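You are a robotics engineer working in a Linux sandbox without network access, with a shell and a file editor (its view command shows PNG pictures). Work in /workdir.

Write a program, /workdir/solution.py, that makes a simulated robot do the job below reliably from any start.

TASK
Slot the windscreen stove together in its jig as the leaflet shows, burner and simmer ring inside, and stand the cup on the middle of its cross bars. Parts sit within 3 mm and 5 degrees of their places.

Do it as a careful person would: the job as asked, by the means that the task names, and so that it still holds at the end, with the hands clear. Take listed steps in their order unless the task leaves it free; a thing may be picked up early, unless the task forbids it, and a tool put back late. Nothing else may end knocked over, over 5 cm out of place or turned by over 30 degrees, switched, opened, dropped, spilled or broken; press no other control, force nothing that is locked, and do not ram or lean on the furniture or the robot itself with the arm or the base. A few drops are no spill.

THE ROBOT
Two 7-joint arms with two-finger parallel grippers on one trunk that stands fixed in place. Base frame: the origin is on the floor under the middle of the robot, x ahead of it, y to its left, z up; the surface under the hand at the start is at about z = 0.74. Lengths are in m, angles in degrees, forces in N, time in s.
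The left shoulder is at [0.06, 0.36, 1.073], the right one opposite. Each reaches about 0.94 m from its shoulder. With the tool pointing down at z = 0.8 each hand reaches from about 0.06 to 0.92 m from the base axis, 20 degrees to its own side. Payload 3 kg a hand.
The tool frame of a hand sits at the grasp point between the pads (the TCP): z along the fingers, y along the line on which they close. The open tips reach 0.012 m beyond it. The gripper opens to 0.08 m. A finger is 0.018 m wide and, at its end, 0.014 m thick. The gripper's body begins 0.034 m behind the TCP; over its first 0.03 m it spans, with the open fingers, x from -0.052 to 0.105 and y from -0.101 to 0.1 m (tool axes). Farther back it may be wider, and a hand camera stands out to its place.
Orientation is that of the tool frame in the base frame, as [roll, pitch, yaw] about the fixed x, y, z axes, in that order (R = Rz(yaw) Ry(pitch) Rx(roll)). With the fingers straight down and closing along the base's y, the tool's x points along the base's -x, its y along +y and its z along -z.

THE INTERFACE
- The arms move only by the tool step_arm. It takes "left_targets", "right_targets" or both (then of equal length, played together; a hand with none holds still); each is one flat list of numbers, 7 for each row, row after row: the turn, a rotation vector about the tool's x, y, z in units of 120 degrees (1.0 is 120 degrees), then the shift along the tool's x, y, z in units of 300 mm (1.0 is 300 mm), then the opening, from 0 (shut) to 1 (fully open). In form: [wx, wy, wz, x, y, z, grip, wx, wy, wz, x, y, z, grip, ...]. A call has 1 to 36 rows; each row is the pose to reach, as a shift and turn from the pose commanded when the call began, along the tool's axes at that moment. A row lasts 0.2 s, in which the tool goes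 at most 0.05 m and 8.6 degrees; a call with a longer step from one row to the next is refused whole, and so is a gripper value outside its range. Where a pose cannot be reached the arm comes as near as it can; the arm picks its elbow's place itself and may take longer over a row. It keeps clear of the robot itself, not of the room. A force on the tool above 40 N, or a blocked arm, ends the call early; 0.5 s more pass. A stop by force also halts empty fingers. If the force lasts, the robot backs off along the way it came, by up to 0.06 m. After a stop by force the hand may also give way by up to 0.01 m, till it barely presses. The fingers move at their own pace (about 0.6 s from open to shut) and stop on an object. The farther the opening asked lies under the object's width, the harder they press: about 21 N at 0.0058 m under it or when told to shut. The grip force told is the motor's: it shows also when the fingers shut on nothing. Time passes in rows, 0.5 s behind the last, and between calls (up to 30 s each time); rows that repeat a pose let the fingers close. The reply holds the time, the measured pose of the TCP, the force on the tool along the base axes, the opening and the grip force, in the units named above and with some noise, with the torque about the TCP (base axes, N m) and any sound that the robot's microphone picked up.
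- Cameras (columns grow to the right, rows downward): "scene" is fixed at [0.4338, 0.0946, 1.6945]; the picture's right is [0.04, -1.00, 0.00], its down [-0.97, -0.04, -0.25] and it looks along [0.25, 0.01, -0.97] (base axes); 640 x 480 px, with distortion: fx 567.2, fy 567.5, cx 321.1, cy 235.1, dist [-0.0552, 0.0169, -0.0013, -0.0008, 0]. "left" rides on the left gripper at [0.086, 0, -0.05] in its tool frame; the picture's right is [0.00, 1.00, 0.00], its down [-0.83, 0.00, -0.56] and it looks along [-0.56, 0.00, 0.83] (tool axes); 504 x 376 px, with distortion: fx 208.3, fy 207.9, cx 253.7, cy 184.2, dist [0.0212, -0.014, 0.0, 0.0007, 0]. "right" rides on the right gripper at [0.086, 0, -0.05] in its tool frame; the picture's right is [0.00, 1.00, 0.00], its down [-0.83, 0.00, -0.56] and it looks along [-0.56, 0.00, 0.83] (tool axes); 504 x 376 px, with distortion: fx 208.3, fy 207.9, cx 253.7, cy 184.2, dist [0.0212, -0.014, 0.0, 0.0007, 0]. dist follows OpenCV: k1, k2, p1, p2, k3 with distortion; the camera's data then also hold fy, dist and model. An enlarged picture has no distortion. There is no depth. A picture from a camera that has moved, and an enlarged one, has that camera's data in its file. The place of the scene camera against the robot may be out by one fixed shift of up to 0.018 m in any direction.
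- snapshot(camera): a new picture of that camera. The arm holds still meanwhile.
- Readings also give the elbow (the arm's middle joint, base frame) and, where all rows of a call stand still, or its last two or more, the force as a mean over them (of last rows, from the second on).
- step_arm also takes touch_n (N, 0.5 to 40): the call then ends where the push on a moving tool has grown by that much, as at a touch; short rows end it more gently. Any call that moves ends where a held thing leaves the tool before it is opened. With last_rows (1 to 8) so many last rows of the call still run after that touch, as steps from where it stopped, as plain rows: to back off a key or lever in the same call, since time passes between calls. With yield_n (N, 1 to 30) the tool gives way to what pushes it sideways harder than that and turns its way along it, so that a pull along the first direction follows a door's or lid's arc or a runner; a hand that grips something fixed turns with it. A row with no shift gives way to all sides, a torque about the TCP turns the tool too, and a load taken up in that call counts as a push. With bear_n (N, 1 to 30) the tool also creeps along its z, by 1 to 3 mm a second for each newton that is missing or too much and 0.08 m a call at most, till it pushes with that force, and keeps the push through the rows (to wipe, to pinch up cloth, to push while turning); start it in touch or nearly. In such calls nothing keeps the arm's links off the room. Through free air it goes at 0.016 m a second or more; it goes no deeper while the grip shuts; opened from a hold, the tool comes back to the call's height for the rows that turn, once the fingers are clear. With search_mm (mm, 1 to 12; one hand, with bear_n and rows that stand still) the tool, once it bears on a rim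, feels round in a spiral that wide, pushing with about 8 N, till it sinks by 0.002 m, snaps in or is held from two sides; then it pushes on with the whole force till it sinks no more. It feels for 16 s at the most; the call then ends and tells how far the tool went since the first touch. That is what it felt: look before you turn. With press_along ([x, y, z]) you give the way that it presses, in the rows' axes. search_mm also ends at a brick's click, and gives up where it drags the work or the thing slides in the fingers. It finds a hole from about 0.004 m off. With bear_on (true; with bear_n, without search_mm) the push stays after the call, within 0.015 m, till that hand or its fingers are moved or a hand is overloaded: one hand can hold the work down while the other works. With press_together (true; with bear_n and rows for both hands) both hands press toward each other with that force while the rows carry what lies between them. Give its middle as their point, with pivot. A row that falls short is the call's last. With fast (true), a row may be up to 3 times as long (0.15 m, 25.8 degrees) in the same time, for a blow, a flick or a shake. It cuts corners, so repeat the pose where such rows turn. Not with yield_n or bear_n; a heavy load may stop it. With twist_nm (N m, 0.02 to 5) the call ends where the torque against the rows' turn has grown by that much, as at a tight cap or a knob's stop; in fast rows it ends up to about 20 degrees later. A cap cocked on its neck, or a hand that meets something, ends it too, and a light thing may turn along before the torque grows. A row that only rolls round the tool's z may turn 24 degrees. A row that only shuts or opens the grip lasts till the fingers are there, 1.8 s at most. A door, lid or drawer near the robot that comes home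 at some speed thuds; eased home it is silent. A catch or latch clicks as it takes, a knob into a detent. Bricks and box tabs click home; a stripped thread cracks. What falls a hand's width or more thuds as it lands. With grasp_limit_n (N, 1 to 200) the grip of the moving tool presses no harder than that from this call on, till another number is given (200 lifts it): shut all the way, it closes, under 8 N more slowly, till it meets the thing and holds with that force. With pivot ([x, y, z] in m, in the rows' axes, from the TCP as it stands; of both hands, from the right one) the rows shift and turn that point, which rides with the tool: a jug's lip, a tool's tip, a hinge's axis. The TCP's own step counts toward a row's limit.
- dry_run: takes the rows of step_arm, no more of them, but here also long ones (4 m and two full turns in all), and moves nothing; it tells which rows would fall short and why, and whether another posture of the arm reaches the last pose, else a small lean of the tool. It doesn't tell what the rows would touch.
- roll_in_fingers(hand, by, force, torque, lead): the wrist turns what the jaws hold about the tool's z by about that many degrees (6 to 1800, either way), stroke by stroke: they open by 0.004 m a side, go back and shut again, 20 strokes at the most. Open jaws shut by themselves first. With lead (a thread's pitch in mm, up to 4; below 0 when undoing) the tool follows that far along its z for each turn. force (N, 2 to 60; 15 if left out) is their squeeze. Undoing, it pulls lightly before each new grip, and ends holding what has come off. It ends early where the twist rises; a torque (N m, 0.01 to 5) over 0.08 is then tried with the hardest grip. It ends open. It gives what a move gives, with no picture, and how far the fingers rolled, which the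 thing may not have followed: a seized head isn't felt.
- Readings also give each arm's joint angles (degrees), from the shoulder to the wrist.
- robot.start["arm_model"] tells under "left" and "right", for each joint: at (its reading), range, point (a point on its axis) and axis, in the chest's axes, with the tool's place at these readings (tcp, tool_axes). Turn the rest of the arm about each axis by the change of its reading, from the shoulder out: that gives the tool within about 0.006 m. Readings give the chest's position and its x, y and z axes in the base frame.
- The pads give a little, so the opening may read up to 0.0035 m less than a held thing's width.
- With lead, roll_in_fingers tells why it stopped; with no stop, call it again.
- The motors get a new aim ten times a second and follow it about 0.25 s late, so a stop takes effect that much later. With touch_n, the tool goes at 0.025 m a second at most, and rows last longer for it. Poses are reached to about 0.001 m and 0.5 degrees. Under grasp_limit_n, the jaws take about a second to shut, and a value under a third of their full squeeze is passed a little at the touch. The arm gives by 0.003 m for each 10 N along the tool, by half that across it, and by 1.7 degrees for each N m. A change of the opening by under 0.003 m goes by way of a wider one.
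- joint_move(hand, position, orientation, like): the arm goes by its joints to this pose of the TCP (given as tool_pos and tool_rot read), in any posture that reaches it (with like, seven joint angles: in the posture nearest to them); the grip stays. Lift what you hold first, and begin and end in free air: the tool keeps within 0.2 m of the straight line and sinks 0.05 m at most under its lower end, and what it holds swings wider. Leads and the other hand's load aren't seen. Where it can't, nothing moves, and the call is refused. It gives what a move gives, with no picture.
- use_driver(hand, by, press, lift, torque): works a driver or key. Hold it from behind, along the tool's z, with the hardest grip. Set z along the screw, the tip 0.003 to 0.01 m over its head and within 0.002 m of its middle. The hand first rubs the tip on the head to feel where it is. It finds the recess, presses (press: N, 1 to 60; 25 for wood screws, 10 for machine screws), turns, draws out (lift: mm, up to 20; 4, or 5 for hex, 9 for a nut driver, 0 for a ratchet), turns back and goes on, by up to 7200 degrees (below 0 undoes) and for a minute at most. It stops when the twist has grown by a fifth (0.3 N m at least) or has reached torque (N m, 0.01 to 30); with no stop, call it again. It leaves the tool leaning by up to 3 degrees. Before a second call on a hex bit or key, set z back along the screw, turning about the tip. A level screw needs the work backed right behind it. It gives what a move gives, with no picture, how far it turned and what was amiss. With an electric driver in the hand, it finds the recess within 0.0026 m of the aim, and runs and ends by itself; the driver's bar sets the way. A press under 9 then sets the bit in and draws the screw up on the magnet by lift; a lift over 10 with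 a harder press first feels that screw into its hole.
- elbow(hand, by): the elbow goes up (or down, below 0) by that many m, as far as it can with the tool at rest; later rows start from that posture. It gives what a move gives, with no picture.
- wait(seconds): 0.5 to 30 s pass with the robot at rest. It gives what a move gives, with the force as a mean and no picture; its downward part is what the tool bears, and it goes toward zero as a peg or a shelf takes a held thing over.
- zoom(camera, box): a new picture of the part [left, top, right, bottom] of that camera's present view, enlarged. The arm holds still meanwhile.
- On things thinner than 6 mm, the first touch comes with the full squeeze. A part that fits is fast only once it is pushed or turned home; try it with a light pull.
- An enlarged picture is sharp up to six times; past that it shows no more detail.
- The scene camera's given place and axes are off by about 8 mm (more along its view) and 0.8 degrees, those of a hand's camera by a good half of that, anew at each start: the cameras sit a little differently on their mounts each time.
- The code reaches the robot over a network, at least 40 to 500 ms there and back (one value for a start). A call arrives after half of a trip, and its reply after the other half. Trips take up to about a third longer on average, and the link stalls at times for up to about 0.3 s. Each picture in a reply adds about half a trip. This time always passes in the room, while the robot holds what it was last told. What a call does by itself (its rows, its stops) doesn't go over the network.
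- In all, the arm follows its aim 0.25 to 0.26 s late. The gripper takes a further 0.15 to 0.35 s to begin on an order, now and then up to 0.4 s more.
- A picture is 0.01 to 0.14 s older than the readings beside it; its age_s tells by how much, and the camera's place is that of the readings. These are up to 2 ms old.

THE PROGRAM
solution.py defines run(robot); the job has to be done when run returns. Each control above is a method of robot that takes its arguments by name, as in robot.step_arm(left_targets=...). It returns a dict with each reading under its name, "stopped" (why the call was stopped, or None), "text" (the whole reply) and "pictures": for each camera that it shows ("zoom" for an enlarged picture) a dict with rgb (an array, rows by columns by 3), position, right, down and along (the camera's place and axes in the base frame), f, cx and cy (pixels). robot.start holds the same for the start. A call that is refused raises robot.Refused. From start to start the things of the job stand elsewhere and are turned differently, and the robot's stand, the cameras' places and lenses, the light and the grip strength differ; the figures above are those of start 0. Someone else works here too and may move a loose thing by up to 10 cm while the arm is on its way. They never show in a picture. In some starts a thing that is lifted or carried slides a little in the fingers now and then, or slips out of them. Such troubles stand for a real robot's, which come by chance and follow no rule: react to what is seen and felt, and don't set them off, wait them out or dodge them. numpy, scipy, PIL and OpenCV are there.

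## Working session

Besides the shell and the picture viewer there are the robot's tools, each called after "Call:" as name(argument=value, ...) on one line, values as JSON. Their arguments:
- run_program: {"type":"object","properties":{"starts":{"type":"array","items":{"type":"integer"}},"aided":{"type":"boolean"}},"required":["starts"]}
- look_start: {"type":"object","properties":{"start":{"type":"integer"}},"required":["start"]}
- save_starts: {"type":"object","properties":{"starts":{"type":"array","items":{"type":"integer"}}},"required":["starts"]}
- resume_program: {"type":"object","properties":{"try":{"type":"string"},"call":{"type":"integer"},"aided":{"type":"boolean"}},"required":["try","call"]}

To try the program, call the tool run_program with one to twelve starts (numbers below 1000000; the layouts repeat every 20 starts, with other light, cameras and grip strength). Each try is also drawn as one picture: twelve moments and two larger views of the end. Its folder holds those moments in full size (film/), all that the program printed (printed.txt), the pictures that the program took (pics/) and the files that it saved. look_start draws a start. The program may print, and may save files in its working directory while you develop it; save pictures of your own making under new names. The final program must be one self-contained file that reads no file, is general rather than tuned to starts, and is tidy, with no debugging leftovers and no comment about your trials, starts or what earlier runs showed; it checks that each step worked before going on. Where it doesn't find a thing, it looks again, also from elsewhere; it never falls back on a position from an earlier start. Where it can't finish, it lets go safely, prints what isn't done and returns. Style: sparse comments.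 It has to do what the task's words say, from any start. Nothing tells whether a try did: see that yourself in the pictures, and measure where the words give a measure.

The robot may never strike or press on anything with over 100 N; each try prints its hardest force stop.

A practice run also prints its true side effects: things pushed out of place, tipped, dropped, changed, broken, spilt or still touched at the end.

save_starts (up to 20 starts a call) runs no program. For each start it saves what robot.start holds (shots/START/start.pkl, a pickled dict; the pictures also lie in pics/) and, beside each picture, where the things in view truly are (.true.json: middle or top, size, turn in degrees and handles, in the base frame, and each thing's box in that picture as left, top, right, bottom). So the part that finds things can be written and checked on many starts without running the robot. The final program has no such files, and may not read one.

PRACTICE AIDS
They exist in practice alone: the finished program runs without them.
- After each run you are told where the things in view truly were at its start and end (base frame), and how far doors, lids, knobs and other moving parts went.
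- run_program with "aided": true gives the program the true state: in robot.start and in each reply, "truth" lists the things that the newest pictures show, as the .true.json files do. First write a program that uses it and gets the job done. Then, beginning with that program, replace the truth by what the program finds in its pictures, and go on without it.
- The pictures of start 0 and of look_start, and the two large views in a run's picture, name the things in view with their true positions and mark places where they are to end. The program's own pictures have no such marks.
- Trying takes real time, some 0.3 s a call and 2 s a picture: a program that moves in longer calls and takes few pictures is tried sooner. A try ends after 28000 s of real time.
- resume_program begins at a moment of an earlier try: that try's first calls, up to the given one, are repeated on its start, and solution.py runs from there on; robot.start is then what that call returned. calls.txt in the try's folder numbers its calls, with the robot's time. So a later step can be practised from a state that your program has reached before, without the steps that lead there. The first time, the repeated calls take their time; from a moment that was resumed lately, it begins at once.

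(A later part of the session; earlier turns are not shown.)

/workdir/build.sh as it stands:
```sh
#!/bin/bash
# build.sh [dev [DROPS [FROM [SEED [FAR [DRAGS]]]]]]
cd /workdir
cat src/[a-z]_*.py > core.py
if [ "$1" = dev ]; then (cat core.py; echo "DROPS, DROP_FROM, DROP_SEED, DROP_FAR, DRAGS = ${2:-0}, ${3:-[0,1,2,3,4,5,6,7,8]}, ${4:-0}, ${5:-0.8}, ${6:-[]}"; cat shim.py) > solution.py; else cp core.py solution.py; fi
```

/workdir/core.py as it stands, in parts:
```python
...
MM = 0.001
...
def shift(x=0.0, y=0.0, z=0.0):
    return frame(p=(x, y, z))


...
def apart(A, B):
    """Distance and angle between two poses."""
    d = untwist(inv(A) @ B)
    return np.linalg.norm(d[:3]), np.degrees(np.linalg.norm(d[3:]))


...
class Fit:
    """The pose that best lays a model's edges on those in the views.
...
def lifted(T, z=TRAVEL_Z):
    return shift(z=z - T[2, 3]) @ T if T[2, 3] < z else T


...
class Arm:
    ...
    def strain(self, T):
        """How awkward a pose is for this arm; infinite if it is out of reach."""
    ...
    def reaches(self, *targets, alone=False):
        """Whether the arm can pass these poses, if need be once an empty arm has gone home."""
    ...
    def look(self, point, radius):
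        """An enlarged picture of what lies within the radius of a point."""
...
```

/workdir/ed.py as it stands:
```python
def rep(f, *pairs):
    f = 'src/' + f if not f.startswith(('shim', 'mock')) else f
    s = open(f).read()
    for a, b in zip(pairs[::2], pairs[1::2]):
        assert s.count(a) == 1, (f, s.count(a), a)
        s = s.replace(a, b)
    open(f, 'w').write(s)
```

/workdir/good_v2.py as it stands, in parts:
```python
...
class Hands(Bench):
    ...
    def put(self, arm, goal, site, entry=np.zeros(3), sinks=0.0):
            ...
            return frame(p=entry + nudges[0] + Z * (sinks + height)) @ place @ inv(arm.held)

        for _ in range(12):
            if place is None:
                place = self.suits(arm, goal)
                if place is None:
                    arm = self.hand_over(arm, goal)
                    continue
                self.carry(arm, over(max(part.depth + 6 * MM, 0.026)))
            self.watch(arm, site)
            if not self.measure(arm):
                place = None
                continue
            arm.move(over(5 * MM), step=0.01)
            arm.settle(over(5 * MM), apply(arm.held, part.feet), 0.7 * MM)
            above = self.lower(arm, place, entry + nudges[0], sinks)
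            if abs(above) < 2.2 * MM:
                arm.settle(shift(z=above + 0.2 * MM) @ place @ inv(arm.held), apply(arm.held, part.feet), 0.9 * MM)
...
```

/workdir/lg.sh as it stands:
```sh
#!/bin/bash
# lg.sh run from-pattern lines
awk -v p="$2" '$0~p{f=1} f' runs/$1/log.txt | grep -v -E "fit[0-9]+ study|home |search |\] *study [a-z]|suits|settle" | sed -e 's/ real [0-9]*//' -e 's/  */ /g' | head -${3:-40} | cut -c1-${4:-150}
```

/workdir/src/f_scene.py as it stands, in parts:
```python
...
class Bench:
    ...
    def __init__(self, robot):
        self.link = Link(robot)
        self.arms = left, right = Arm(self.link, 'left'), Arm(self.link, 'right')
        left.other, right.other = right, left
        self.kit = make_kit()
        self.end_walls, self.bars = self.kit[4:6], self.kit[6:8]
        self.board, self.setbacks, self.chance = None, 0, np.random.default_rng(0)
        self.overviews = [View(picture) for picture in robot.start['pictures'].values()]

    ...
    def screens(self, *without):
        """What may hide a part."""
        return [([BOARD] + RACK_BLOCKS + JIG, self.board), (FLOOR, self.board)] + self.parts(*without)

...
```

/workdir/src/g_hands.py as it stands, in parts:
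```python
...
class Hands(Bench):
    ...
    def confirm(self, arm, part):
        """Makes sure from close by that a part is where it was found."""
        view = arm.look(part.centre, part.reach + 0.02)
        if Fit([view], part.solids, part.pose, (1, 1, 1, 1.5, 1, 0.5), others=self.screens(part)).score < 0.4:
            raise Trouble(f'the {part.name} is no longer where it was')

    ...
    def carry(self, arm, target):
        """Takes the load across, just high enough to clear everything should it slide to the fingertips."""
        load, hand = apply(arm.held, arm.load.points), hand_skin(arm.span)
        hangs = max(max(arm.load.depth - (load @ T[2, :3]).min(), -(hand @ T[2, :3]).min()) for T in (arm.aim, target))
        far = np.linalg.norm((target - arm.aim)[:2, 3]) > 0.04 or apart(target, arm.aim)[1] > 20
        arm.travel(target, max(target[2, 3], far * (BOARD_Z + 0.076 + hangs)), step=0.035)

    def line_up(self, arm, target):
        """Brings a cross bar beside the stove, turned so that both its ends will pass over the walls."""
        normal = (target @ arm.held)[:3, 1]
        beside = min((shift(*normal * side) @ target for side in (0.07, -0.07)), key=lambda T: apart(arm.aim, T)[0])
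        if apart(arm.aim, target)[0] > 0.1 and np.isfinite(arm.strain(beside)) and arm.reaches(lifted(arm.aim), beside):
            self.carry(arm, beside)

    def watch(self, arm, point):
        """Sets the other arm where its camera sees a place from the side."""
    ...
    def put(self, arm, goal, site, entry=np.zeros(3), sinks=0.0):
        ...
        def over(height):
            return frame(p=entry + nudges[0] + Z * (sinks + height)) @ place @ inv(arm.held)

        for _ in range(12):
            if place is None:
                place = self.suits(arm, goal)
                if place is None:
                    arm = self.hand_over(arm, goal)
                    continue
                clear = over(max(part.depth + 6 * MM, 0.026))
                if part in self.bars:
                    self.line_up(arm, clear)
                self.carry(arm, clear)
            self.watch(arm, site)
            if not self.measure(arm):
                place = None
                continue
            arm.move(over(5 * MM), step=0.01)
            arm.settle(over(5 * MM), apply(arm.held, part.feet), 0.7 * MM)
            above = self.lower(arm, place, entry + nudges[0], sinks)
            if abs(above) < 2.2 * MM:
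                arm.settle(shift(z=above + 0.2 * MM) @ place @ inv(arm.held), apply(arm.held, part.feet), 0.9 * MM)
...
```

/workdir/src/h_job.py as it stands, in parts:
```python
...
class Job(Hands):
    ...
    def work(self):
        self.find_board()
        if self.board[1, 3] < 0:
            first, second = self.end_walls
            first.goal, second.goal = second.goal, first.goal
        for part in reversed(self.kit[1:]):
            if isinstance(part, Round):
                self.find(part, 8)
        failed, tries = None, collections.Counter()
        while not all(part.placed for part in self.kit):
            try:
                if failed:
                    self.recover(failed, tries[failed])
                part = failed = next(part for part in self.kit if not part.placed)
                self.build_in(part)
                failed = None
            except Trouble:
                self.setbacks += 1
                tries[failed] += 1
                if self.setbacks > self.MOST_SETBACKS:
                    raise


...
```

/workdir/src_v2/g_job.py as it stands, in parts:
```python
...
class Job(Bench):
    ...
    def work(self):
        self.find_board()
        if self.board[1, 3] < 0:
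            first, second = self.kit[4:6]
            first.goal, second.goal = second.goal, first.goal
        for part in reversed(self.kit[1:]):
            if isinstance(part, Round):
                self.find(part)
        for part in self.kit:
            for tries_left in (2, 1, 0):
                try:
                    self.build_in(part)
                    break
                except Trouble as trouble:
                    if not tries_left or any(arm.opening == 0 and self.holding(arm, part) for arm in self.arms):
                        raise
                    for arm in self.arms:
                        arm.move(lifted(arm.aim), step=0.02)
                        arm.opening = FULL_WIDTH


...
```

Call:
run_program(starts=[43,44,45,46,47,48,49,51,53,54,55,56], aided=true)

```text
start 43: the program ran to its end; ended at 638 s after 350 calls; force stops 0; side effects: none; picture: runs/023_start43/film.png
truly, at the start (base frame, m): blue jet burner middle [0.519, -0.129, 0.755], turned 169.0 degrees; brass simmer ring middle [0.65, 0.274, 0.746], turned -19.0 degrees; silver side wall middle [0.755, 0.061, 0.784], turned 0.0 degrees; silver side wall middle [0.755, 0.111, 0.784], turned 0.0 degrees; black end wall middle [0.755, 0.159, 0.784], turned 0.0 degrees; black end wall middle [0.755, -0.181, 0.784], turned 0.0 degrees; brass cross bar middle [0.755, -0.23, 0.764], turned 0.0 degrees; red cross bar middle [0.755, -0.28, 0.764], turned 0.0 degrees; orange banded cup middle [0.54, -0.006, 0.779], turned -39.0 degrees; red lead middle [0.634, 0.36, 0.743]; stove floor plate middle [0.695, -0.06, 0.76], turned -90.0 degrees; slot stove project board middle [0.695, -0.06, 0.752], turned -90.0 degrees; red plug middle [0.752, 0.33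, 0.746], turned -90.0 degrees
truly, at the end (base frame, m): blue jet burner middle [0.695, -0.059, 0.77], turned -151.0 degrees; brass simmer ring middle [0.696, -0.059, 0.781], turned -21.0 degrees; silver side wall middle [0.696, -0.106, 0.787], turned 0.0 degrees; silver side wall middle [0.696, -0.014, 0.787], turned 0.0 degrees; black end wall middle [0.649, -0.06, 0.787], turned -90.0 degrees; black end wall middle [0.742, -0.06, 0.787], turned 90.0 degrees; brass cross bar middle [0.696, -0.06, 0.819], turned 90.0 degrees; red cross bar middle [0.696, -0.06, 0.819], turned -180.0 degrees; orange banded cup middle [0.695, -0.061, 0.862], turned -58.0 degrees; grey lead middle [0.634, 0.5, 0.742]; red lead middle [0.634, 0.36, 0.743]

start 44: the program ran to its end; ended at 488 s after 329 calls; force stops 0; side effects: none; picture: runs/023_start44/film.png
truly, at the start (base frame, m): blue jet burner middle [0.829, -0.151, 0.767], turned 100.0 degrees; brass simmer ring middle [0.668, 0.235, 0.746], turned 106.0 degrees; silver side wall middle [0.755, 0.011, 0.784], turned 0.0 degrees; silver side wall middle [0.755, 0.061, 0.784], turned 0.0 degrees; black end wall middle [0.755, 0.109, 0.784], turned 0.0 degrees; black end wall middle [0.755, -0.231, 0.784], turned 0.0 degrees; brass cross bar middle [0.755, -0.28, 0.764], turned 0.0 degrees; red cross bar middle [0.755, -0.33, 0.764], turned 0.0 degrees; orange banded cup middle [0.739, -0.429, 0.771], turned 128.0 degrees; stove floor plate middle [0.695, -0.11, 0.76], turned -90.0 degrees; slot stove project board middle [0.695, -0.11, 0.752], turned -90.0 degrees; red lead middle [0.634, 0.31, 0.743]; red plug middle [0.752, 0.28, 0.746], turned -90.0 degrees; red plug middle [0.752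, 0.34, 0.746], turned -90.0 degrees; grey lead middle [0.634, 0.45, 0.742]
truly, at the end (base frame, m): blue jet burner middle [0.695, -0.11, 0.77], turned 139.0 degrees; brass simmer ring middle [0.694, -0.11, 0.781], turned 84.0 degrees; silver side wall middle [0.695, -0.156, 0.787], turned 0.0 degrees; silver side wall middle [0.695, -0.064, 0.787], turned 0.0 degrees; black end wall middle [0.649, -0.11, 0.787], turned -90.0 degrees; black end wall middle [0.741, -0.11, 0.787], turned 90.0 degrees; brass cross bar middle [0.695, -0.11, 0.819], turned 90.0 degrees; red cross bar middle [0.695, -0.11, 0.819], turned 0.0 degrees; orange banded cup middle [0.695, -0.11, 0.862], turned 139.0 degrees; grey lead middle [0.634, 0.45, 0.742]; red lead middle [0.632, 0.308, 0.743]

start 45: the program ran to its end; ended at 556 s after 300 calls; force stops 0; side effects: none; picture: runs/023_start45/film.png
truly, at the start (base frame, m): blue jet burner middle [0.632, 0.12, 0.767], turned 86.0 degrees; brass simmer ring middle [0.601, 0.215, 0.757], turned 116.0 degrees; silver side wall middle [0.805, 0.161, 0.784], turned 0.0 degrees; silver side wall middle [0.805, 0.211, 0.784], turned 0.0 degrees; black end wall middle [0.805, 0.259, 0.784], turned 0.0 degrees; black end wall middle [0.805, -0.081, 0.784], turned 0.0 degrees; brass cross bar middle [0.805, -0.13, 0.764], turned 0.0 degrees; red cross bar middle [0.805, -0.18, 0.764], turned 0.0 degrees; orange banded cup middle [0.782, -0.273, 0.771], turned -83.0 degrees; red lead middle [0.684, 0.46, 0.743]; red plug middle [0.802, 0.43, 0.746], turned -90.0 degrees; red plug middle [0.802, 0.49, 0.746], turned -90.0 degrees; grey lead middle [0.684, 0.6, 0.742]; stove floor plate middle [0.745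, 0.04, 0.76], turned -90.0 degrees
truly, at the end (base frame, m): blue jet burner middle [0.746, 0.04, 0.77], turned 71.0 degrees; brass simmer ring middle [0.747, 0.04, 0.781], turned 49.0 degrees; silver side wall middle [0.745, -0.005, 0.787], turned 0.0 degrees; silver side wall middle [0.744, 0.087, 0.787], turned 0.0 degrees; black end wall middle [0.791, 0.041, 0.787], turned -90.0 degrees; black end wall middle [0.698, 0.041, 0.787], turned 90.0 degrees; brass cross bar middle [0.745, 0.041, 0.819], turned 90.0 degrees; red cross bar middle [0.745, 0.041, 0.819], turned 0.0 degrees; orange banded cup middle [0.745, 0.04, 0.862], turned -97.0 degrees

start 46: the program ran to its end; ended at 612 s after 315 calls; force stops 0; side effects: none; picture: runs/023_start46/film.png
truly, at the start (base frame, m): blue jet burner middle [0.472, -0.147, 0.755], turned -173.0 degrees; brass simmer ring middle [0.765, -0.045, 0.758], turned 129.0 degrees; silver side wall middle [0.705, 0.061, 0.784], turned 0.0 degrees; silver side wall middle [0.705, 0.111, 0.784], turned 0.0 degrees; black end wall middle [0.705, 0.159, 0.784], turned 0.0 degrees; black end wall middle [0.705, -0.181, 0.784], turned 0.0 degrees; brass cross bar middle [0.705, -0.23, 0.764], turned 0.0 degrees; red cross bar middle [0.705, -0.28, 0.764], turned 0.0 degrees; orange banded cup middle [0.491, -0.037, 0.78], turned -134.0 degrees; stove floor plate middle [0.645, -0.06, 0.76], turned -90.0 degrees; slot stove project board middle [0.645, -0.06, 0.752], turned -90.0 degrees; red lead middle [0.584, 0.36, 0.743]; red plug middle [0.702, 0.33, 0.746], turned -90.0 degrees; red plug middle [0.702, 0.39, 0.746], turned -90.0 degrees; grey lead middle [0.584, 0.5, 0.742]
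truly, at the end (base frame, m): blue jet burner middle [0.646, -0.06, 0.77], turned -149.0 degrees; brass simmer ring middle [0.645, -0.061, 0.781], turned 163.0 degrees; silver side wall middle [0.645, -0.106, 0.787], turned 0.0 degrees; silver side wall middle [0.645, -0.014, 0.787], turned 0.0 degrees; black end wall middle [0.599, -0.059, 0.787], turned -90.0 degrees; black end wall middle [0.691, -0.059, 0.787], turned 90.0 degrees; brass cross bar middle [0.646, -0.059, 0.819], turned 90.0 degrees; red cross bar middle [0.646, -0.059, 0.819], turned 0.0 degrees; orange banded cup middle [0.645, -0.059, 0.862], turned -143.0 degrees; grey lead middle [0.584, 0.5, 0.742]; red lead middle [0.584, 0.36, 0.743]

start 47: the program ran to its end; ended at 2142 s after 1054 calls; force stops 0; side effects: none; picture: runs/023_start47/film.png
truly, at the start (base frame, m): blue jet burner middle [0.728, 0.352, 0.755], turned 66.0 degrees; brass simmer ring middle [0.451, -0.012, 0.746], turned -54.0 degrees; silver side wall middle [0.705, 0.161, 0.784], turned 0.0 degrees; silver side wall middle [0.705, 0.211, 0.784], turned 0.0 degrees; black end wall middle [0.705, 0.259, 0.784], turned 0.0 degrees; black end wall middle [0.705, -0.081, 0.784], turned 0.0 degrees; brass cross bar middle [0.705, -0.13, 0.764], turned 0.0 degrees; red cross bar middle [0.705, -0.18, 0.764], turned 0.0 degrees; orange banded cup middle [0.472, 0.143, 0.776], turned 58.0 degrees; red lead middle [0.584, 0.46, 0.743]; red plug middle [0.702, 0.43, 0.746], turned -90.0 degrees; red plug middle [0.702, 0.49, 0.746], turned -90.0 degrees; grey lead middle [0.584, 0.6, 0.742]; stove floor plate middle [0.645, 0.04, 0.76], turned -90.0 degrees; slot stove project board middle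 [0.645, 0.04, 0.752], turned -90.0 degrees; grey plug middle [0.701, 0.57, 0.745], turned -90.0 degrees
truly, at the end (base frame, m): blue jet burner middle [0.645, 0.041, 0.77], turned 78.0 degrees; brass simmer ring middle [0.645, 0.04, 0.781], turned -15.0 degrees; silver side wall middle [0.645, -0.005, 0.787], turned 0.0 degrees; silver side wall middle [0.645, 0.087, 0.787], turned 0.0 degrees; black end wall middle [0.691, 0.041, 0.787], turned -90.0 degrees; black end wall middle [0.599, 0.041, 0.787], turned 90.0 degrees; brass cross bar middle [0.771, 0.134, 0.753], turned 80.0 degrees; red cross bar middle [0.705, -0.18, 0.764], turned 0.0 degrees; orange banded cup middle [0.472, 0.143, 0.776], turned 58.0 degrees; red lead middle [0.584, 0.46, 0.743]; grey lead middle [0.584, 0.6, 0.742]
Traceback (most recent call last):
  File "solution.py", line 1837, in run
    try: _run(robot)
         ~~~~^^^^^^^
  File "solution.py", line 1690, in run
    job.work()
    ~~~~~~~~^^
  File "solution.py", line 1676, in work
    self.recover(failed, tries[failed])
    ~~~~~~~~~~~~^^^^^^^^^^^^^^^^^^^^^^^
  File "solution.py", line 1831, in _recover2
    if time.time() - _S['t0'] > 2400: raise RuntimeError('time cap')
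                                      ^^^^^^^^^^^^^^^^^^^^^^^^^^^^^^
RuntimeError: time cap

start 48: the program ran to its end; ended at 495 s after 307 calls; force stops 0; side effects: none; picture: runs/023_start48/film.png
truly, at the start (base frame, m): blue jet burner middle [0.768, -0.041, 0.767], turned 122.0 degrees; brass simmer ring middle [0.52, -0.119, 0.758], turned 103.0 degrees; silver side wall middle [0.705, 0.061, 0.784], turned 0.0 degrees; silver side wall middle [0.705, 0.111, 0.784], turned 0.0 degrees; black end wall middle [0.705, 0.159, 0.784], turned 0.0 degrees; black end wall middle [0.705, -0.181, 0.784], turned 0.0 degrees; brass cross bar middle [0.705, -0.23, 0.764], turned 0.0 degrees; red cross bar middle [0.705, -0.28, 0.764], turned 0.0 degrees; orange banded cup middle [0.598, 0.127, 0.783], turned 95.0 degrees; red lead middle [0.584, 0.36, 0.743]; stove floor plate middle [0.645, -0.06, 0.76], turned -90.0 degrees; slot stove project board middle [0.645, -0.06, 0.752], turned -90.0 degrees; red plug middle [0.702, 0.33, 0.746], turned -90.0 degrees; red plug middle [0.702, 0.39, 0.746], turned -90.0 degrees; grey lead middle [0.584, 0.5, 0.742]; grey plug middle [0.701, 0.47, 0.745], turned -90.0 degrees
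truly, at the end (base frame, m): blue jet burner middle [0.646, -0.06, 0.77], turned 143.0 degrees; brass simmer ring middle [0.646, -0.06, 0.781], turned 136.0 degrees; silver side wall middle [0.645, -0.106, 0.787], turned 0.0 degrees; silver side wall middle [0.645, -0.014, 0.787], turned 0.0 degrees; black end wall middle [0.599, -0.06, 0.787], turned -90.0 degrees; black end wall middle [0.691, -0.06, 0.787], turned 90.0 degrees; brass cross bar middle [0.645, -0.06, 0.819], turned 91.0 degrees; red cross bar middle [0.645, -0.06, 0.819], turned 0.0 degrees; orange banded cup middle [0.646, -0.06, 0.862], turned 61.0 degrees; grey lead middle [0.584, 0.5, 0.742]; red lead middle [0.584, 0.36, 0.743]

start 49: the program ran to its end; ended at 1997 s after 1066 calls; force stops 0; side effects: none; picture: runs/023_start49/film.png
truly, at the start (base frame, m): blue jet burner middle [0.775, 0.012, 0.767], turned -89.0 degrees; brass simmer ring middle [0.576, 0.413, 0.748], turned 129.0 degrees; silver side wall middle [0.705, 0.161, 0.784], turned 0.0 degrees; silver side wall middle [0.705, 0.211, 0.784], turned 0.0 degrees; black end wall middle [0.705, 0.259, 0.784], turned 0.0 degrees; black end wall middle [0.705, -0.081, 0.784], turned 0.0 degrees; brass cross bar middle [0.705, -0.13, 0.764], turned 0.0 degrees; red cross bar middle [0.705, -0.18, 0.764], turned 0.0 degrees; orange banded cup middle [0.475, -0.008, 0.771], turned 49.0 degrees; red lead middle [0.584, 0.46, 0.743]; red plug middle [0.702, 0.43, 0.746], turned -90.0 degrees; red plug middle [0.702, 0.49, 0.746], turned -90.0 degrees; stove floor plate middle [0.645, 0.04, 0.76], turned -90.0 degrees; slot stove project board middle [0.645, 0.04, 0.752], turned -90.0 degrees;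 grey lead middle [0.584, 0.6, 0.742]
truly, at the end (base frame, m): blue jet burner middle [0.645, 0.04, 0.77], turned -109.0 degrees; brass simmer ring middle [0.646, 0.04, 0.781], turned 145.0 degrees; silver side wall middle [0.645, -0.006, 0.787], turned 0.0 degrees; silver side wall middle [0.645, 0.086, 0.787], turned 0.0 degrees; black end wall middle [0.691, 0.04, 0.787], turned -90.0 degrees; black end wall middle [0.599, 0.04, 0.787], turned 90.0 degrees; brass cross bar middle [0.769, 0.066, 0.753], turned 90.0 degrees; red cross bar middle [0.705, -0.18, 0.764], turned 0.0 degrees; orange banded cup middle [0.475, -0.008, 0.771], turned 49.0 degrees; red lead middle [0.584, 0.46, 0.743]; grey lead middle [0.584, 0.6, 0.742]
Traceback (most recent call last):
  File "solution.py", line 1837, in run
    try: _run(robot)
         ~~~~^^^^^^^
  File "solution.py", line 1690, in run
    job.work()
    ~~~~~~~~^^
  File "solution.py", line 1676, in work
    self.recover(failed, tries[failed])
    ~~~~~~~~~~~~^^^^^^^^^^^^^^^^^^^^^^^
  File "solution.py", line 1831, in _recover2
    if time.time() - _S['t0'] > 2400: raise RuntimeError('time cap')
                                      ^^^^^^^^^^^^^^^^^^^^^^^^^^^^^^
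RuntimeError: time cap

start 51: the program ran to its end; ended at 485 s after 312 calls; force stops 0; side effects: none; picture: runs/023_start51/film.png
truly, at the start (base frame, m): blue jet burner middle [0.79, 0.264, 0.763], turned 82.0 degrees; brass simmer ring middle [0.648, 0.269, 0.753], turned -19.0 degrees; silver side wall middle [0.755, 0.111, 0.784], turned 0.0 degrees; silver side wall middle [0.755, 0.161, 0.784], turned 0.0 degrees; black end wall middle [0.755, 0.209, 0.784], turned 0.0 degrees; black end wall middle [0.755, -0.131, 0.784], turned 0.0 degrees; brass cross bar middle [0.755, -0.18, 0.764], turned 0.0 degrees; red cross bar middle [0.755, -0.23, 0.764], turned 0.0 degrees; orange banded cup middle [0.633, 0.104, 0.783], turned 20.0 degrees; stove floor plate middle [0.695, -0.01, 0.76], turned -90.0 degrees; slot stove project board middle [0.695, -0.01, 0.752], turned -90.0 degrees; red lead middle [0.634, 0.41, 0.743]; red plug middle [0.752, 0.38, 0.746], turned -90.0 degrees; red plug middle [0.752, 0.44, 0.746], turned -90.0 degrees; grey lead middle [0.634, 0.55, 0.742]; grey plug middle [0.751, 0.52, 0.745], turned -90.0 degrees
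truly, at the end (base frame, m): blue jet burner middle [0.695, -0.01, 0.77], turned 57.0 degrees; brass simmer ring middle [0.695, -0.01, 0.781], turned -6.0 degrees; silver side wall middle [0.695, -0.056, 0.787], turned 0.0 degrees; silver side wall middle [0.695, 0.036, 0.787], turned 0.0 degrees; black end wall middle [0.649, -0.009, 0.787], turned -90.0 degrees; black end wall middle [0.741, -0.009, 0.787], turned 90.0 degrees; brass cross bar middle [0.695, -0.01, 0.819], turned 90.0 degrees; red cross bar middle [0.696, -0.01, 0.819], turned 0.0 degrees; orange banded cup middle [0.695, -0.01, 0.862], turned 34.0 degrees; red lead middle [0.634, 0.41, 0.743]; grey lead middle [0.634, 0.55, 0.742]

start 53: the program ran to its end; ended at 535 s after 325 calls; force stops 0; side effects: none; picture: runs/023_start53/film.png
truly, at the start (base frame, m): blue jet burner middle [0.478, 0.018, 0.755], turned 46.0 degrees; brass simmer ring middle [0.699, 0.298, 0.746], turned 113.0 degrees; silver side wall middle [0.705, 0.111, 0.784], turned 0.0 degrees; silver side wall middle [0.705, 0.161, 0.784], turned 0.0 degrees; black end wall middle [0.705, 0.209, 0.784], turned 0.0 degrees; black end wall middle [0.705, -0.131, 0.784], turned 0.0 degrees; brass cross bar middle [0.705, -0.18, 0.764], turned 0.0 degrees; red cross bar middle [0.705, -0.23, 0.764], turned 0.0 degrees; orange banded cup middle [0.541, -0.186, 0.783], turned 89.0 degrees; grey lead middle [0.584, 0.55, 0.742]; stove floor plate middle [0.645, -0.01, 0.76], turned -90.0 degrees; grey plug middle [0.701, 0.58, 0.745], turned -90.0 degrees; slot stove project board middle [0.645, -0.01, 0.752], turned -90.0 degrees; grey plug middle [0.701, 0.52, 0.745], turned -90.0 degrees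; red lead middle [0.584, 0.41, 0.743]; red plug middle [0.702, 0.44, 0.746], turned -90.0 degrees
truly, at the end (base frame, m): blue jet burner middle [0.645, -0.01, 0.77], turned -11.0 degrees; brass simmer ring middle [0.646, -0.01, 0.781], turned 161.0 degrees; silver side wall middle [0.645, -0.056, 0.787], turned 0.0 degrees; silver side wall middle [0.645, 0.036, 0.787], turned 0.0 degrees; black end wall middle [0.599, -0.009, 0.787], turned -90.0 degrees; black end wall middle [0.691, -0.009, 0.787], turned 90.0 degrees; brass cross bar middle [0.645, -0.009, 0.819], turned -90.0 degrees; red cross bar middle [0.645, -0.009, 0.819], turned 0.0 degrees; orange banded cup middle [0.645, -0.01, 0.862], turned 95.0 degrees; red lead middle [0.584, 0.41, 0.743]; grey lead middle [0.584, 0.55, 0.742]

start 54: the program ran to its end; ended at 569 s after 323 calls; force stops 0; side effects: none; picture: runs/023_start54/film.png
truly, at the start (base frame, m): blue jet burner middle [0.567, 0.062, 0.755], turned 54.0 degrees; brass simmer ring middle [0.667, 0.052, 0.758], turned -95.0 degrees; silver side wall middle [0.805, 0.061, 0.784], turned 0.0 degrees; silver side wall middle [0.805, 0.111, 0.784], turned 0.0 degrees; black end wall middle [0.805, 0.159, 0.784], turned 0.0 degrees; black end wall middle [0.805, -0.181, 0.784], turned 0.0 degrees; brass cross bar middle [0.805, -0.23, 0.764], turned 0.0 degrees; red cross bar middle [0.805, -0.28, 0.764], turned 0.0 degrees; orange banded cup middle [0.686, -0.22, 0.783], turned 126.0 degrees; red lead middle [0.684, 0.36, 0.743]; red plug middle [0.802, 0.33, 0.746], turned -90.0 degrees; red plug middle [0.802, 0.39, 0.746], turned -90.0 degrees; grey lead middle [0.684, 0.5, 0.742]; grey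 plug middle [0.801, 0.47, 0.745], turned -90.0 degrees; stove floor plate middle [0.745, -0.06, 0.76], turned -90.0 degrees; slot stove project board middle [0.745, -0.06, 0.752], turned -90.0 degrees
truly, at the end (base frame, m): blue jet burner middle [0.745, -0.06, 0.77], turned 84.0 degrees; brass simmer ring middle [0.745, -0.06, 0.781], turned -105.0 degrees; silver side wall middle [0.745, -0.107, 0.787], turned 0.0 degrees; silver side wall middle [0.745, -0.015, 0.787], turned 0.0 degrees; black end wall middle [0.699, -0.06, 0.787], turned -90.0 degrees; black end wall middle [0.791, -0.06, 0.787], turned 90.0 degrees; brass cross bar middle [0.745, -0.06, 0.819], turned -90.0 degrees; red cross bar middle [0.745, -0.06, 0.819], turned 0.0 degrees; orange banded cup middle [0.744, -0.06, 0.862], turned 106.0 degrees

start 55: the program ran to its end; ended at 481 s after 312 calls; force stops 0; side effects: none; picture: runs/023_start55/film.png
truly, at the start (base frame, m): blue jet burner middle [0.696, 0.241, 0.755], turned -19.0 degrees; brass simmer ring middle [0.613, 0.076, 0.758], turned 151.0 degrees; silver side wall middle [0.805, 0.061, 0.784], turned 0.0 degrees; silver side wall middle [0.805, 0.111, 0.784], turned 0.0 degrees; black end wall middle [0.805, 0.159, 0.784], turned 0.0 degrees; black end wall middle [0.805, -0.181, 0.784], turned 0.0 degrees; brass cross bar middle [0.805, -0.23, 0.764], turned 0.0 degrees; red cross bar middle [0.805, -0.28, 0.764], turned 0.0 degrees; orange banded cup middle [0.699, -0.198, 0.783], turned -172.0 degrees; red lead middle [0.684, 0.36, 0.743]; stove floor plate middle [0.745, -0.06, 0.76], turned -90.0 degrees; slot stove project board middle [0.745, -0.06, 0.752], turned -90.0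 degrees; red plug middle [0.802, 0.33, 0.746], turned -90.0 degrees; red plug middle [0.802, 0.39, 0.746], turned -90.0 degrees; grey lead middle [0.684, 0.5, 0.742]
truly, at the end (base frame, m): blue jet burner middle [0.744, -0.06, 0.77], turned 18.0 degrees; brass simmer ring middle [0.744, -0.06, 0.781], turned 178.0 degrees; silver side wall middle [0.745, -0.106, 0.787], turned 0.0 degrees; silver side wall middle [0.745, -0.014, 0.787], turned 0.0 degrees; black end wall middle [0.699, -0.06, 0.787], turned -90.0 degrees; black end wall middle [0.791, -0.06, 0.787], turned 90.0 degrees; brass cross bar middle [0.745, -0.06, 0.819], turned 90.0 degrees; red cross bar middle [0.745, -0.06, 0.819], turned 0.0 degrees; orange banded cup middle [0.745, -0.061, 0.862], turned 167.0 degrees

start 56: the program ran to its end; ended at 652 s after 329 calls; force stops 0; side effects: none; picture: runs/023_start56/film.png
truly, at the start (base frame, m): blue jet burner middle [0.611, -0.045, 0.767], turned -167.0 degrees; brass simmer ring middle [0.623, 0.275, 0.752], turned 23.0 degrees; silver side wall middle [0.805, 0.111, 0.784], turned 0.0 degrees; silver side wall middle [0.805, 0.161, 0.784], turned 0.0 degrees; black end wall middle [0.805, 0.209, 0.784], turned 0.0 degrees; black end wall middle [0.805, -0.131, 0.784], turned 0.0 degrees; brass cross bar middle [0.805, -0.18, 0.764], turned 0.0 degrees; red cross bar middle [0.805, -0.23, 0.764], turned 0.0 degrees; orange banded cup middle [0.852, 0.02, 0.783], turned -93.0 degrees; red lead middle [0.684, 0.41, 0.743]; red plug middle [0.802, 0.38, 0.746], turned -90.0 degrees; grey lead middle [0.684, 0.55, 0.742]; red plug middle [0.802, 0.44, 0.746], turned -90.0 degrees; grey plug middle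 [0.801, 0.52, 0.745], turned -90.0 degrees; stove floor plate middle [0.745, -0.01, 0.76], turned -90.0 degrees
truly, at the end (base frame, m): blue jet burner middle [0.745, -0.01, 0.77], turned -166.0 degrees; brass simmer ring middle [0.744, -0.009, 0.781], turned 73.0 degrees; silver side wall middle [0.745, -0.056, 0.787], turned 0.0 degrees; silver side wall middle [0.745, 0.036, 0.787], turned 0.0 degrees; black end wall middle [0.699, -0.01, 0.787], turned -90.0 degrees; black end wall middle [0.791, -0.009, 0.787], turned 90.0 degrees; brass cross bar middle [0.745, -0.009, 0.819], turned 90.0 degrees; red cross bar middle [0.745, -0.009, 0.819], turned 0.0 degrees; orange banded cup middle [0.745, -0.01, 0.862], turned -76.0 degrees
```

```bash
cd /workdir; for s in 43 44 45 46 47 48 49 51 53 54 55 56; do echo "$s: $(grep -h 'FORCED' runs/023_start$s/log.txt | sed 's/  */ /g' | cut -c1-90) | $(grep -c TROUBLE runs/023_start$s/log.txt) $(tail -1 runs/023_start$s/log.txt | cut -c1-60)"; done; ./lg.sh 023_start49 FORCED 45 170
```

```text
43: [220] FORCED DROP red cross bar at [8.9 -131.1 129.7 0.3 180.0 -0.2] | 2 [350] END real 960 sim 637.7 setbacks 2 []
44: [228] FORCED DROP red cross bar at [17.4 -46.3 131.6 -0.0 -179.8 0.3] | 1 [329] END real 789 sim 487.7 setbacks 1 []
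45: [179] FORCED DROP brass cross bar at [58.1 -170.4 129.2 0.1 172.0 0.4] | 1 [300] END real 823 sim 555.7 setbacks 1 []
46: [214] FORCED DROP red cross bar at [-16.1 -23.4 128.2 0.0 179.7 -0.0] | 1 [315] END real 922 sim 612.0 setbacks 1 []
47: [193] FORCED DROP brass cross bar at [69.0 -14.2 129.6 118.7 -135.3 0.2] | 13 [1054] END real 2514 sim 2142.1 setbacks 13 ['brass cross ba
48: [209] FORCED DROP red cross bar at [-15.3 -35.1 128.8 -0.3 -179.9 0.3] | 1 [307] END real 806 sim 495.3 setbacks 1 []
49: [201] FORCED DROP brass cross bar at [68.7 -14.3 129.7 118.5 -135.2 0.3] | 14 [1066] END real 2478 sim 1996.8 setbacks 14 ['brass cross ba
51: [204] FORCED DROP red cross bar at [-16.0 -45.7 130.0 -0.0 180.0 0.2] | 1 [312] END real 774 sim 485.3 setbacks 1 []
53: [185] FORCED DROP brass cross bar at [34.1 -0.9 128.9 -127.5 126.9 -0.1] | 1 [325] END real 844 sim 535.3 setbacks 1 []
54: [189] FORCED DROP brass cross bar at [59.4 -170.9 99.1 -0.0 180.0 0.2] | 1 [323] END real 871 sim 569.4 setbacks 1 []
55: [216] FORCED DROP red cross bar at [-18.3 -35.1 130.7 -0.1 171.9 -0.1] | 1 [312] END real 730 sim 480.9 setbacks 1 []
56: [219] FORCED DROP red cross bar at [-18.7 -36.1 128.7 0.3 171.9 -0.0] | 1 [329] END real 923 sim 651.4 setbacks 1 []
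[201] FORCED DROP brass cross bar at [68.7 -14.3 129.7 118.5 -135.2 0.3]
[202] TRUTH brass cross bar [68.1 -15.3 15.8] 0 82.0
[203] TROUBLE forced drop [0.0799, 0.0002]
[203] recover brass cross bar t 305.4
[213] fit57 follow_board 0.88 m347 0.81/1006 0.98/706 d [0.2 -0.4 -0.2 -0.1 0.1 0.1] mid [0.2 -0.4 -0.2 -0.1 0.1 0.1]
[213] follow_board -> [644.9 40.3 752.2 0.0 0.0 -0.1]
[219] study -> False
[224] study -> [73.6 -13.5 14.3 17.9 -21.4 -96.3]
[228] study -> [73.2 -12.3 17.1 121.0 105.8 21.1]
[232] study -> [-169.8 -48.4 19.2 0.4 0.5 169.4]
[237] study -> [-45.7 0.1 34.6 0.4 0.6 90.1]
[241] study -> [45.9 0.2 34.3 -0.7 0.5 -90.1]
[245] study -> [0.8 -0.5 28.6 0.0 -0.4 90.1]
[245] build_in brass cross bar t 381.9
[249] study -> False
[255] study -> False
[261] study -> [74.6 -3.3 14.8 120.4 105.3 19.3]
[265] study -> [76.5 -0.7 11.5 122.6 107.4 21.2]
[265] choose -> None
[265] drag brass cross bar t 422.8
[269] fit115 confirm 0.00 m-inf d [0.0 0.0 0.0 0.0 0.0 0.0] mid [76.5 -0.7 11.5 122.6 107.4 21.2]
[269] TROUBLE the brass cross bar is no longer where it was [0.0002, 0.08]
[269] recover brass cross bar t 437.9
[275] fit116 follow_board 0.88 m335 0.80/975 0.97/709 d [0.4 -0.8 -0.5 -0.1 0.1 0.1] mid [0.4 -0.8 -0.5 -0.1 0.1 0.1]
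[275] follow_board -> [644.9 40.3 752.2 0.0 0.0 -0.1]
[279] study -> [-170.1 -48.3 19.6 0.3 0.3 169.4]
[284] study -> [-45.3 0.3 33.8 0.7 0.6 90.3]
[288] study -> [45.8 0.1 33.9 -0.3 0.3 -90.1]
[292] study -> [0.9 -0.4 28.6 -0.3 -0.5 90.1]
[292] build_in brass cross bar t 472.2
[296] study -> False
[302] study -> [75.1 -2.4 13.4 121.0 105.8 22.4]
[306] study -> [76.0 -2.8 12.0 122.8 107.5 20.3]
[306] choose -> None
[306] drag brass cross bar t 500.2
[310] fit144 confirm 0.76 m30 0.77/198 d [-0.0 0.0 0.0 -4.3 -0.0 -0.1] mid [76.8 -2.9 12.3 120.0 105.1 23.8]
[311] step_arm left 32 {'touch_n': 2.5} F [-0.9, 0.7, 1.4] w 0.0 t 521.6 ['stopped in row 20 (left hand): touch']
[311] TRUTH brass cross bar [70.1 -16.3 16.8] 5 84.0
[312] BEAR t: 525.8 | left_tool_pos: [0.7738, 0.1051, 0.767] | left_tool_rot: [-180.0, -14.0, -150.0] | left_ft_force: [-0.6, -0.2, 0.3] | left_moment: [0.01, -0.03, 0.0]
[312] TRUTH brass cross bar [89.1 -13.2 0.8] 90 93.0
[317] study -> [89.3 -12.7 1.0 68.3 71.8 71.3]
[317] choose -> None
[317] drag brass cross bar t 533.2
[321] fit152 confirm 0.00 m-inf d [0.0 0.0 0.0 0.0 0.0 0.0] mid [89.3 -12.7 1.0 68.3 71.8 71.3]
[321] TROUBLE the brass cross bar is no longer where it was [0.0001, 0.08]
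```

```bash
cd /workdir && ./lg.sh 023_start47 FORCED 40 170
```

```text
[193] FORCED DROP brass cross bar at [69.0 -14.2 129.6 118.7 -135.3 0.2]
[194] TRUTH brass cross bar [86.0 -17.4 0.4] 90 87.0
[195] TROUBLE forced drop [0.0797, 0.0001]
[195] recover brass cross bar t 348.0
[205] fit58 follow_board 0.87 m270 0.80/706 0.95/607 d [-0.3 -0.2 0.7 -0.0 0.1 -0.0] mid [-0.3 -0.2 0.7 -0.0 0.1 -0.0]
[205] follow_board -> [645.0 40.3 752.6 0.0 0.0 0.0]
[211] study -> [85.8 -17.6 0.1 69.8 65.5 67.7]
[216] study -> [86.2 -17.1 1.0 70.1 65.9 67.2]
[220] study -> [-172.9 103.0 24.7 -15.1 -5.7 140.2]
[224] study -> [-45.8 1.0 34.7 0.3 0.4 89.5]
[228] study -> [45.8 0.5 35.3 0.1 0.5 -90.3]
[232] study -> [0.2 -0.1 29.4 -0.5 0.9 -63.3]
[232] build_in brass cross bar t 418.2
[236] study -> [86.1 -17.4 1.1 70.3 66.0 67.2]
[236] choose -> None
[236] drag brass cross bar t 425.4
[240] fit68 confirm 0.99 m50 0.98/155 d [0.0 -0.5 -0.1 0.1 0.0 -0.0] mid [86.0 -17.3 0.6 70.4 66.1 67.1]
[241] step_arm left 31 {'touch_n': 2.5} F [-0.5, -0.4, -0.1] w 0.0 t 445.9 ['stopped in row 26 (left hand): touch']
[242] BEAR t: 449.5 | left_tool_pos: [0.7702, 0.0867, 0.7675] | left_tool_rot: [180.0, -13.8, -150.1] | left_ft_force: [0.1, -1.4, 3.0] | left_moment: [0.01, -0.02, 0.01]
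[242] step_arm left 14 {'bear_n': 3, 'press_along': [-0.23853345757858088, -1.1796119636642288e-16, 0.9711342799096362]} F [0.1, -1.4, 3.0] w 0.0 t 449.5 []
[242] TRUTH brass cross bar [107.0 -2.4 0.4] 90 81.0
[247] study -> [106.9 -1.7 1.1 73.2 63.5 62.5]
[247] choose -> None
[247] drag brass cross bar t 457.6
[251] fit76 confirm 0.97 m34 0.97/131 d [-0.5 -0.7 -0.1 -0.7 -0.0 0.2] mid [106.7 -2.2 0.6 72.8 62.8 62.9]
[252] step_arm left 32 {'touch_n': 2.5} F [0.1, -0.6, -0.4] w 0.0 t 478.2 ['stopped in row 28 (left hand): touch']
[253] BEAR t: 480.2 | left_tool_pos: [0.7727, 0.0841, 0.7662] | left_tool_rot: [179.9, 0.1, 44.8] | left_ft_force: [-1.2, -0.4, 2.9] | left_moment: [-0.02, 0.02, -0.01] |
[253] step_arm left 6 {'bear_n': 3, 'press_along': [0.0017453283658983088, -0.0017453257076118806, 0.9999969538288952]} F [-1.2, -0.4, 2.9] w 0.0 t 480.2 []
[253] TRUTH brass cross bar [116.0 0.6 0.4] 90 81.0
[258] study -> [116.8 0.3 1.2 74.3 63.2 62.0]
[258] choose -> None
[258] drag brass cross bar t 489.3
[262] fit78 confirm 0.96 m39 0.96/144 d [-0.3 -0.9 -0.8 -1.2 -0.1 0.2] mid [116.0 0.1 0.5 73.5 62.3 62.6]
[263] step_arm left 31 {'touch_n': 2.5} F [0.2, -0.2, 0.3] w 0.0 t 508.6 ['stopped in row 25 (left hand): touch']
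[263] TRUTH brass cross bar [117.0 0.6 0.4] 90 81.0
[264] BEAR t: 511.1 | left_tool_pos: [0.7694, 0.0878, 0.7681] | left_tool_rot: [-179.9, -14.0, 30.0] | left_ft_force: [-1.1, -0.7, 1.6] | left_moment: [-0.07, 0.0, 0.0] |
[264] TRUTH brass cross bar [121.1 14.6 0.4] 90 80.0
[265] TRUTH brass cross bar [121.1 15.6 0.4] 90 80.0
[269] study -> [121.5 15.2 0.9 74.1 62.1 61.9]
[269] choose -> None
```

```bash
cd /workdir && python3 - <<'EOF'
from ed import rep
rep('g_hands.py', '''    def line_up(self, arm, target):
        """Brings a cross bar beside the stove, turned so that both its ends will pass over the walls."""
        normal = (target @ arm.held)[:3, 1]
        beside = min((shift(*normal * side) @ target for side in (0.07, -0.07)), key=lambda T: apart(arm.aim, T)[0])
        if apart(arm.aim, target)[0] > 0.1 and np.isfinite(arm.strain(beside)) and arm.reaches(lifted(arm.aim), beside):
            self.carry(arm, beside)

''', '',
'''                clear = over(max(part.depth + 6 * MM, 0.026))
                if part in self.bars:
                    self.line_up(arm, clear)
                self.carry(arm, clear)
''', '''                self.carry(arm, over(max(part.depth + 6 * MM, 0.026)))
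''',
'''        """Makes sure from close by that a part is where it was found."""
        view = arm.look(part.centre, part.reach + 0.02)
        if Fit([view], part.solids, part.pose, (1, 1, 1, 1.5, 1, 0.5), others=self.screens(part)).score < 0.4:
''', '''        """Makes sure from close by that a part, unless hidden from there, is where it was found."""
        view = arm.look(part.centre, part.reach + 0.02)
        fit = Fit([view], part.solids, part.pose, (1, 1, 1, 1.5, 1, 0.5), others=self.screens(part))
        if fit.count > 30 and fit.score < 0.4:
''')
rep('f_scene.py', "        self.end_walls, self.bars = self.kit[4:6], self.kit[6:8]\n", "")
rep('h_job.py', "first, second = self.end_walls", "first, second = self.kit[4:6]")
EOF
grep -h "confirm" runs/02[0-3]_*/log.txt | awk '{for(i=1;i<=NF;i++) if ($i ~ /\//) {split($i,a,"/"); print a[2]; next}; print 0}' | sort -n | awk '{v[NR]=$1} END {print NR, v[1], v[int(NR*.02)], v[int(NR*.05)], v[int(NR*.1)], v[int(NR*.2)], v[int(NR*.5)]}'
for s in 43 45 54; do ./lg.sh 023_start$s FORCED 60 140 | grep -E "choose|TROUBLE|grip|drag|hand_over" | head -8; echo; done
```

```text
492 0 16 127 152 174 261
[222] TROUBLE forced drop [0.0798, 0.0001]
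[268] choose -> None
[268] drag red cross bar t 458.6
[280] choose -> right h21 lean 0 span 24 n1 tip [30.0 1.0 -12.0] z [-0.0 -1.0 0.0] cost 4.5
[286] grip -> right width 22.7 of 24.0
[287] hand_over t 530.9
[296] grip -> left width 1.3 of 2.0
[322] choose -> right h84 lean 23 span 59 n2 tip [0.0 0.0 -32.0] z [0.0 0.0 -1.0] cost 0.5

[181] TROUBLE forced drop [0.0798, 0.0]
[224] choose -> right h0 lean 8 span 2 n2 tip [0.0 0.0 -13.5] z [0.1 0.0 -1.0] cost 3.5
[229] grip -> right width 1.6 of 2.0
[248] choose -> right h0 lean 8 span 2 n2 tip [-29.0 0.0 -13.5] z [0.1 0.0 -1.0] cost 4.0
[253] grip -> right width 1.6 of 2.0
[272] choose -> right h50 lean 15 span 59 n2 tip [0.0 -0.0 -32.0] z [-0.2 0.1 -1.0] cost 1.3
[278] grip -> right width 59.0 of 59.2

[191] TROUBLE forced drop [0.0797, 0.0001]
[232] choose -> right h-20 lean 0 span 24 n1 tip [-30.0 0.9 -12.0] z [-0.0 -1.0 0.0] cost 6.8
[238] grip -> right width 23.2 of 24.0
[239] hand_over t 435.6
[248] grip -> left width 1.4 of 2.0
[273] choose -> right h0 lean 8 span 2 n2 tip [-16.0 0.0 -13.5] z [0.1 0.0 -1.0] cost 2.7
[278] grip -> right width 1.4 of 2.0
```

```bash
cd /workdir && ./build.sh && cmp core.py solution.py && python3 -m pyflakes solution.py 2>&1 | head; awk 'length > 130' solution.py | wc -l; OMP_NUM_THREADS=1 timeout 500 python3 mock.py 4 | tail -3; ls runs/023_start43 | grep -v -E "^[fs][0-9]"; sed -n 220,224p runs/023_start43/calls.txt | cut -c1-200
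```

```text
python3.13: No module named pyflakes
0
['4'] calls 144 pics 75 sim 315 real 28 off [0.4, 0.5, 0.3, 0.0, 0.2, 0.2, 0.3, 0.2, 0.3]
calls.txt
film
film.png
log.txt
pics
printed.txt
solution.py
220 374.1 s step_arm
221 375.7 s step_arm
222 377.0 s step_arm
223 378.1 s step_arm
224 380.2 s step_arm
```

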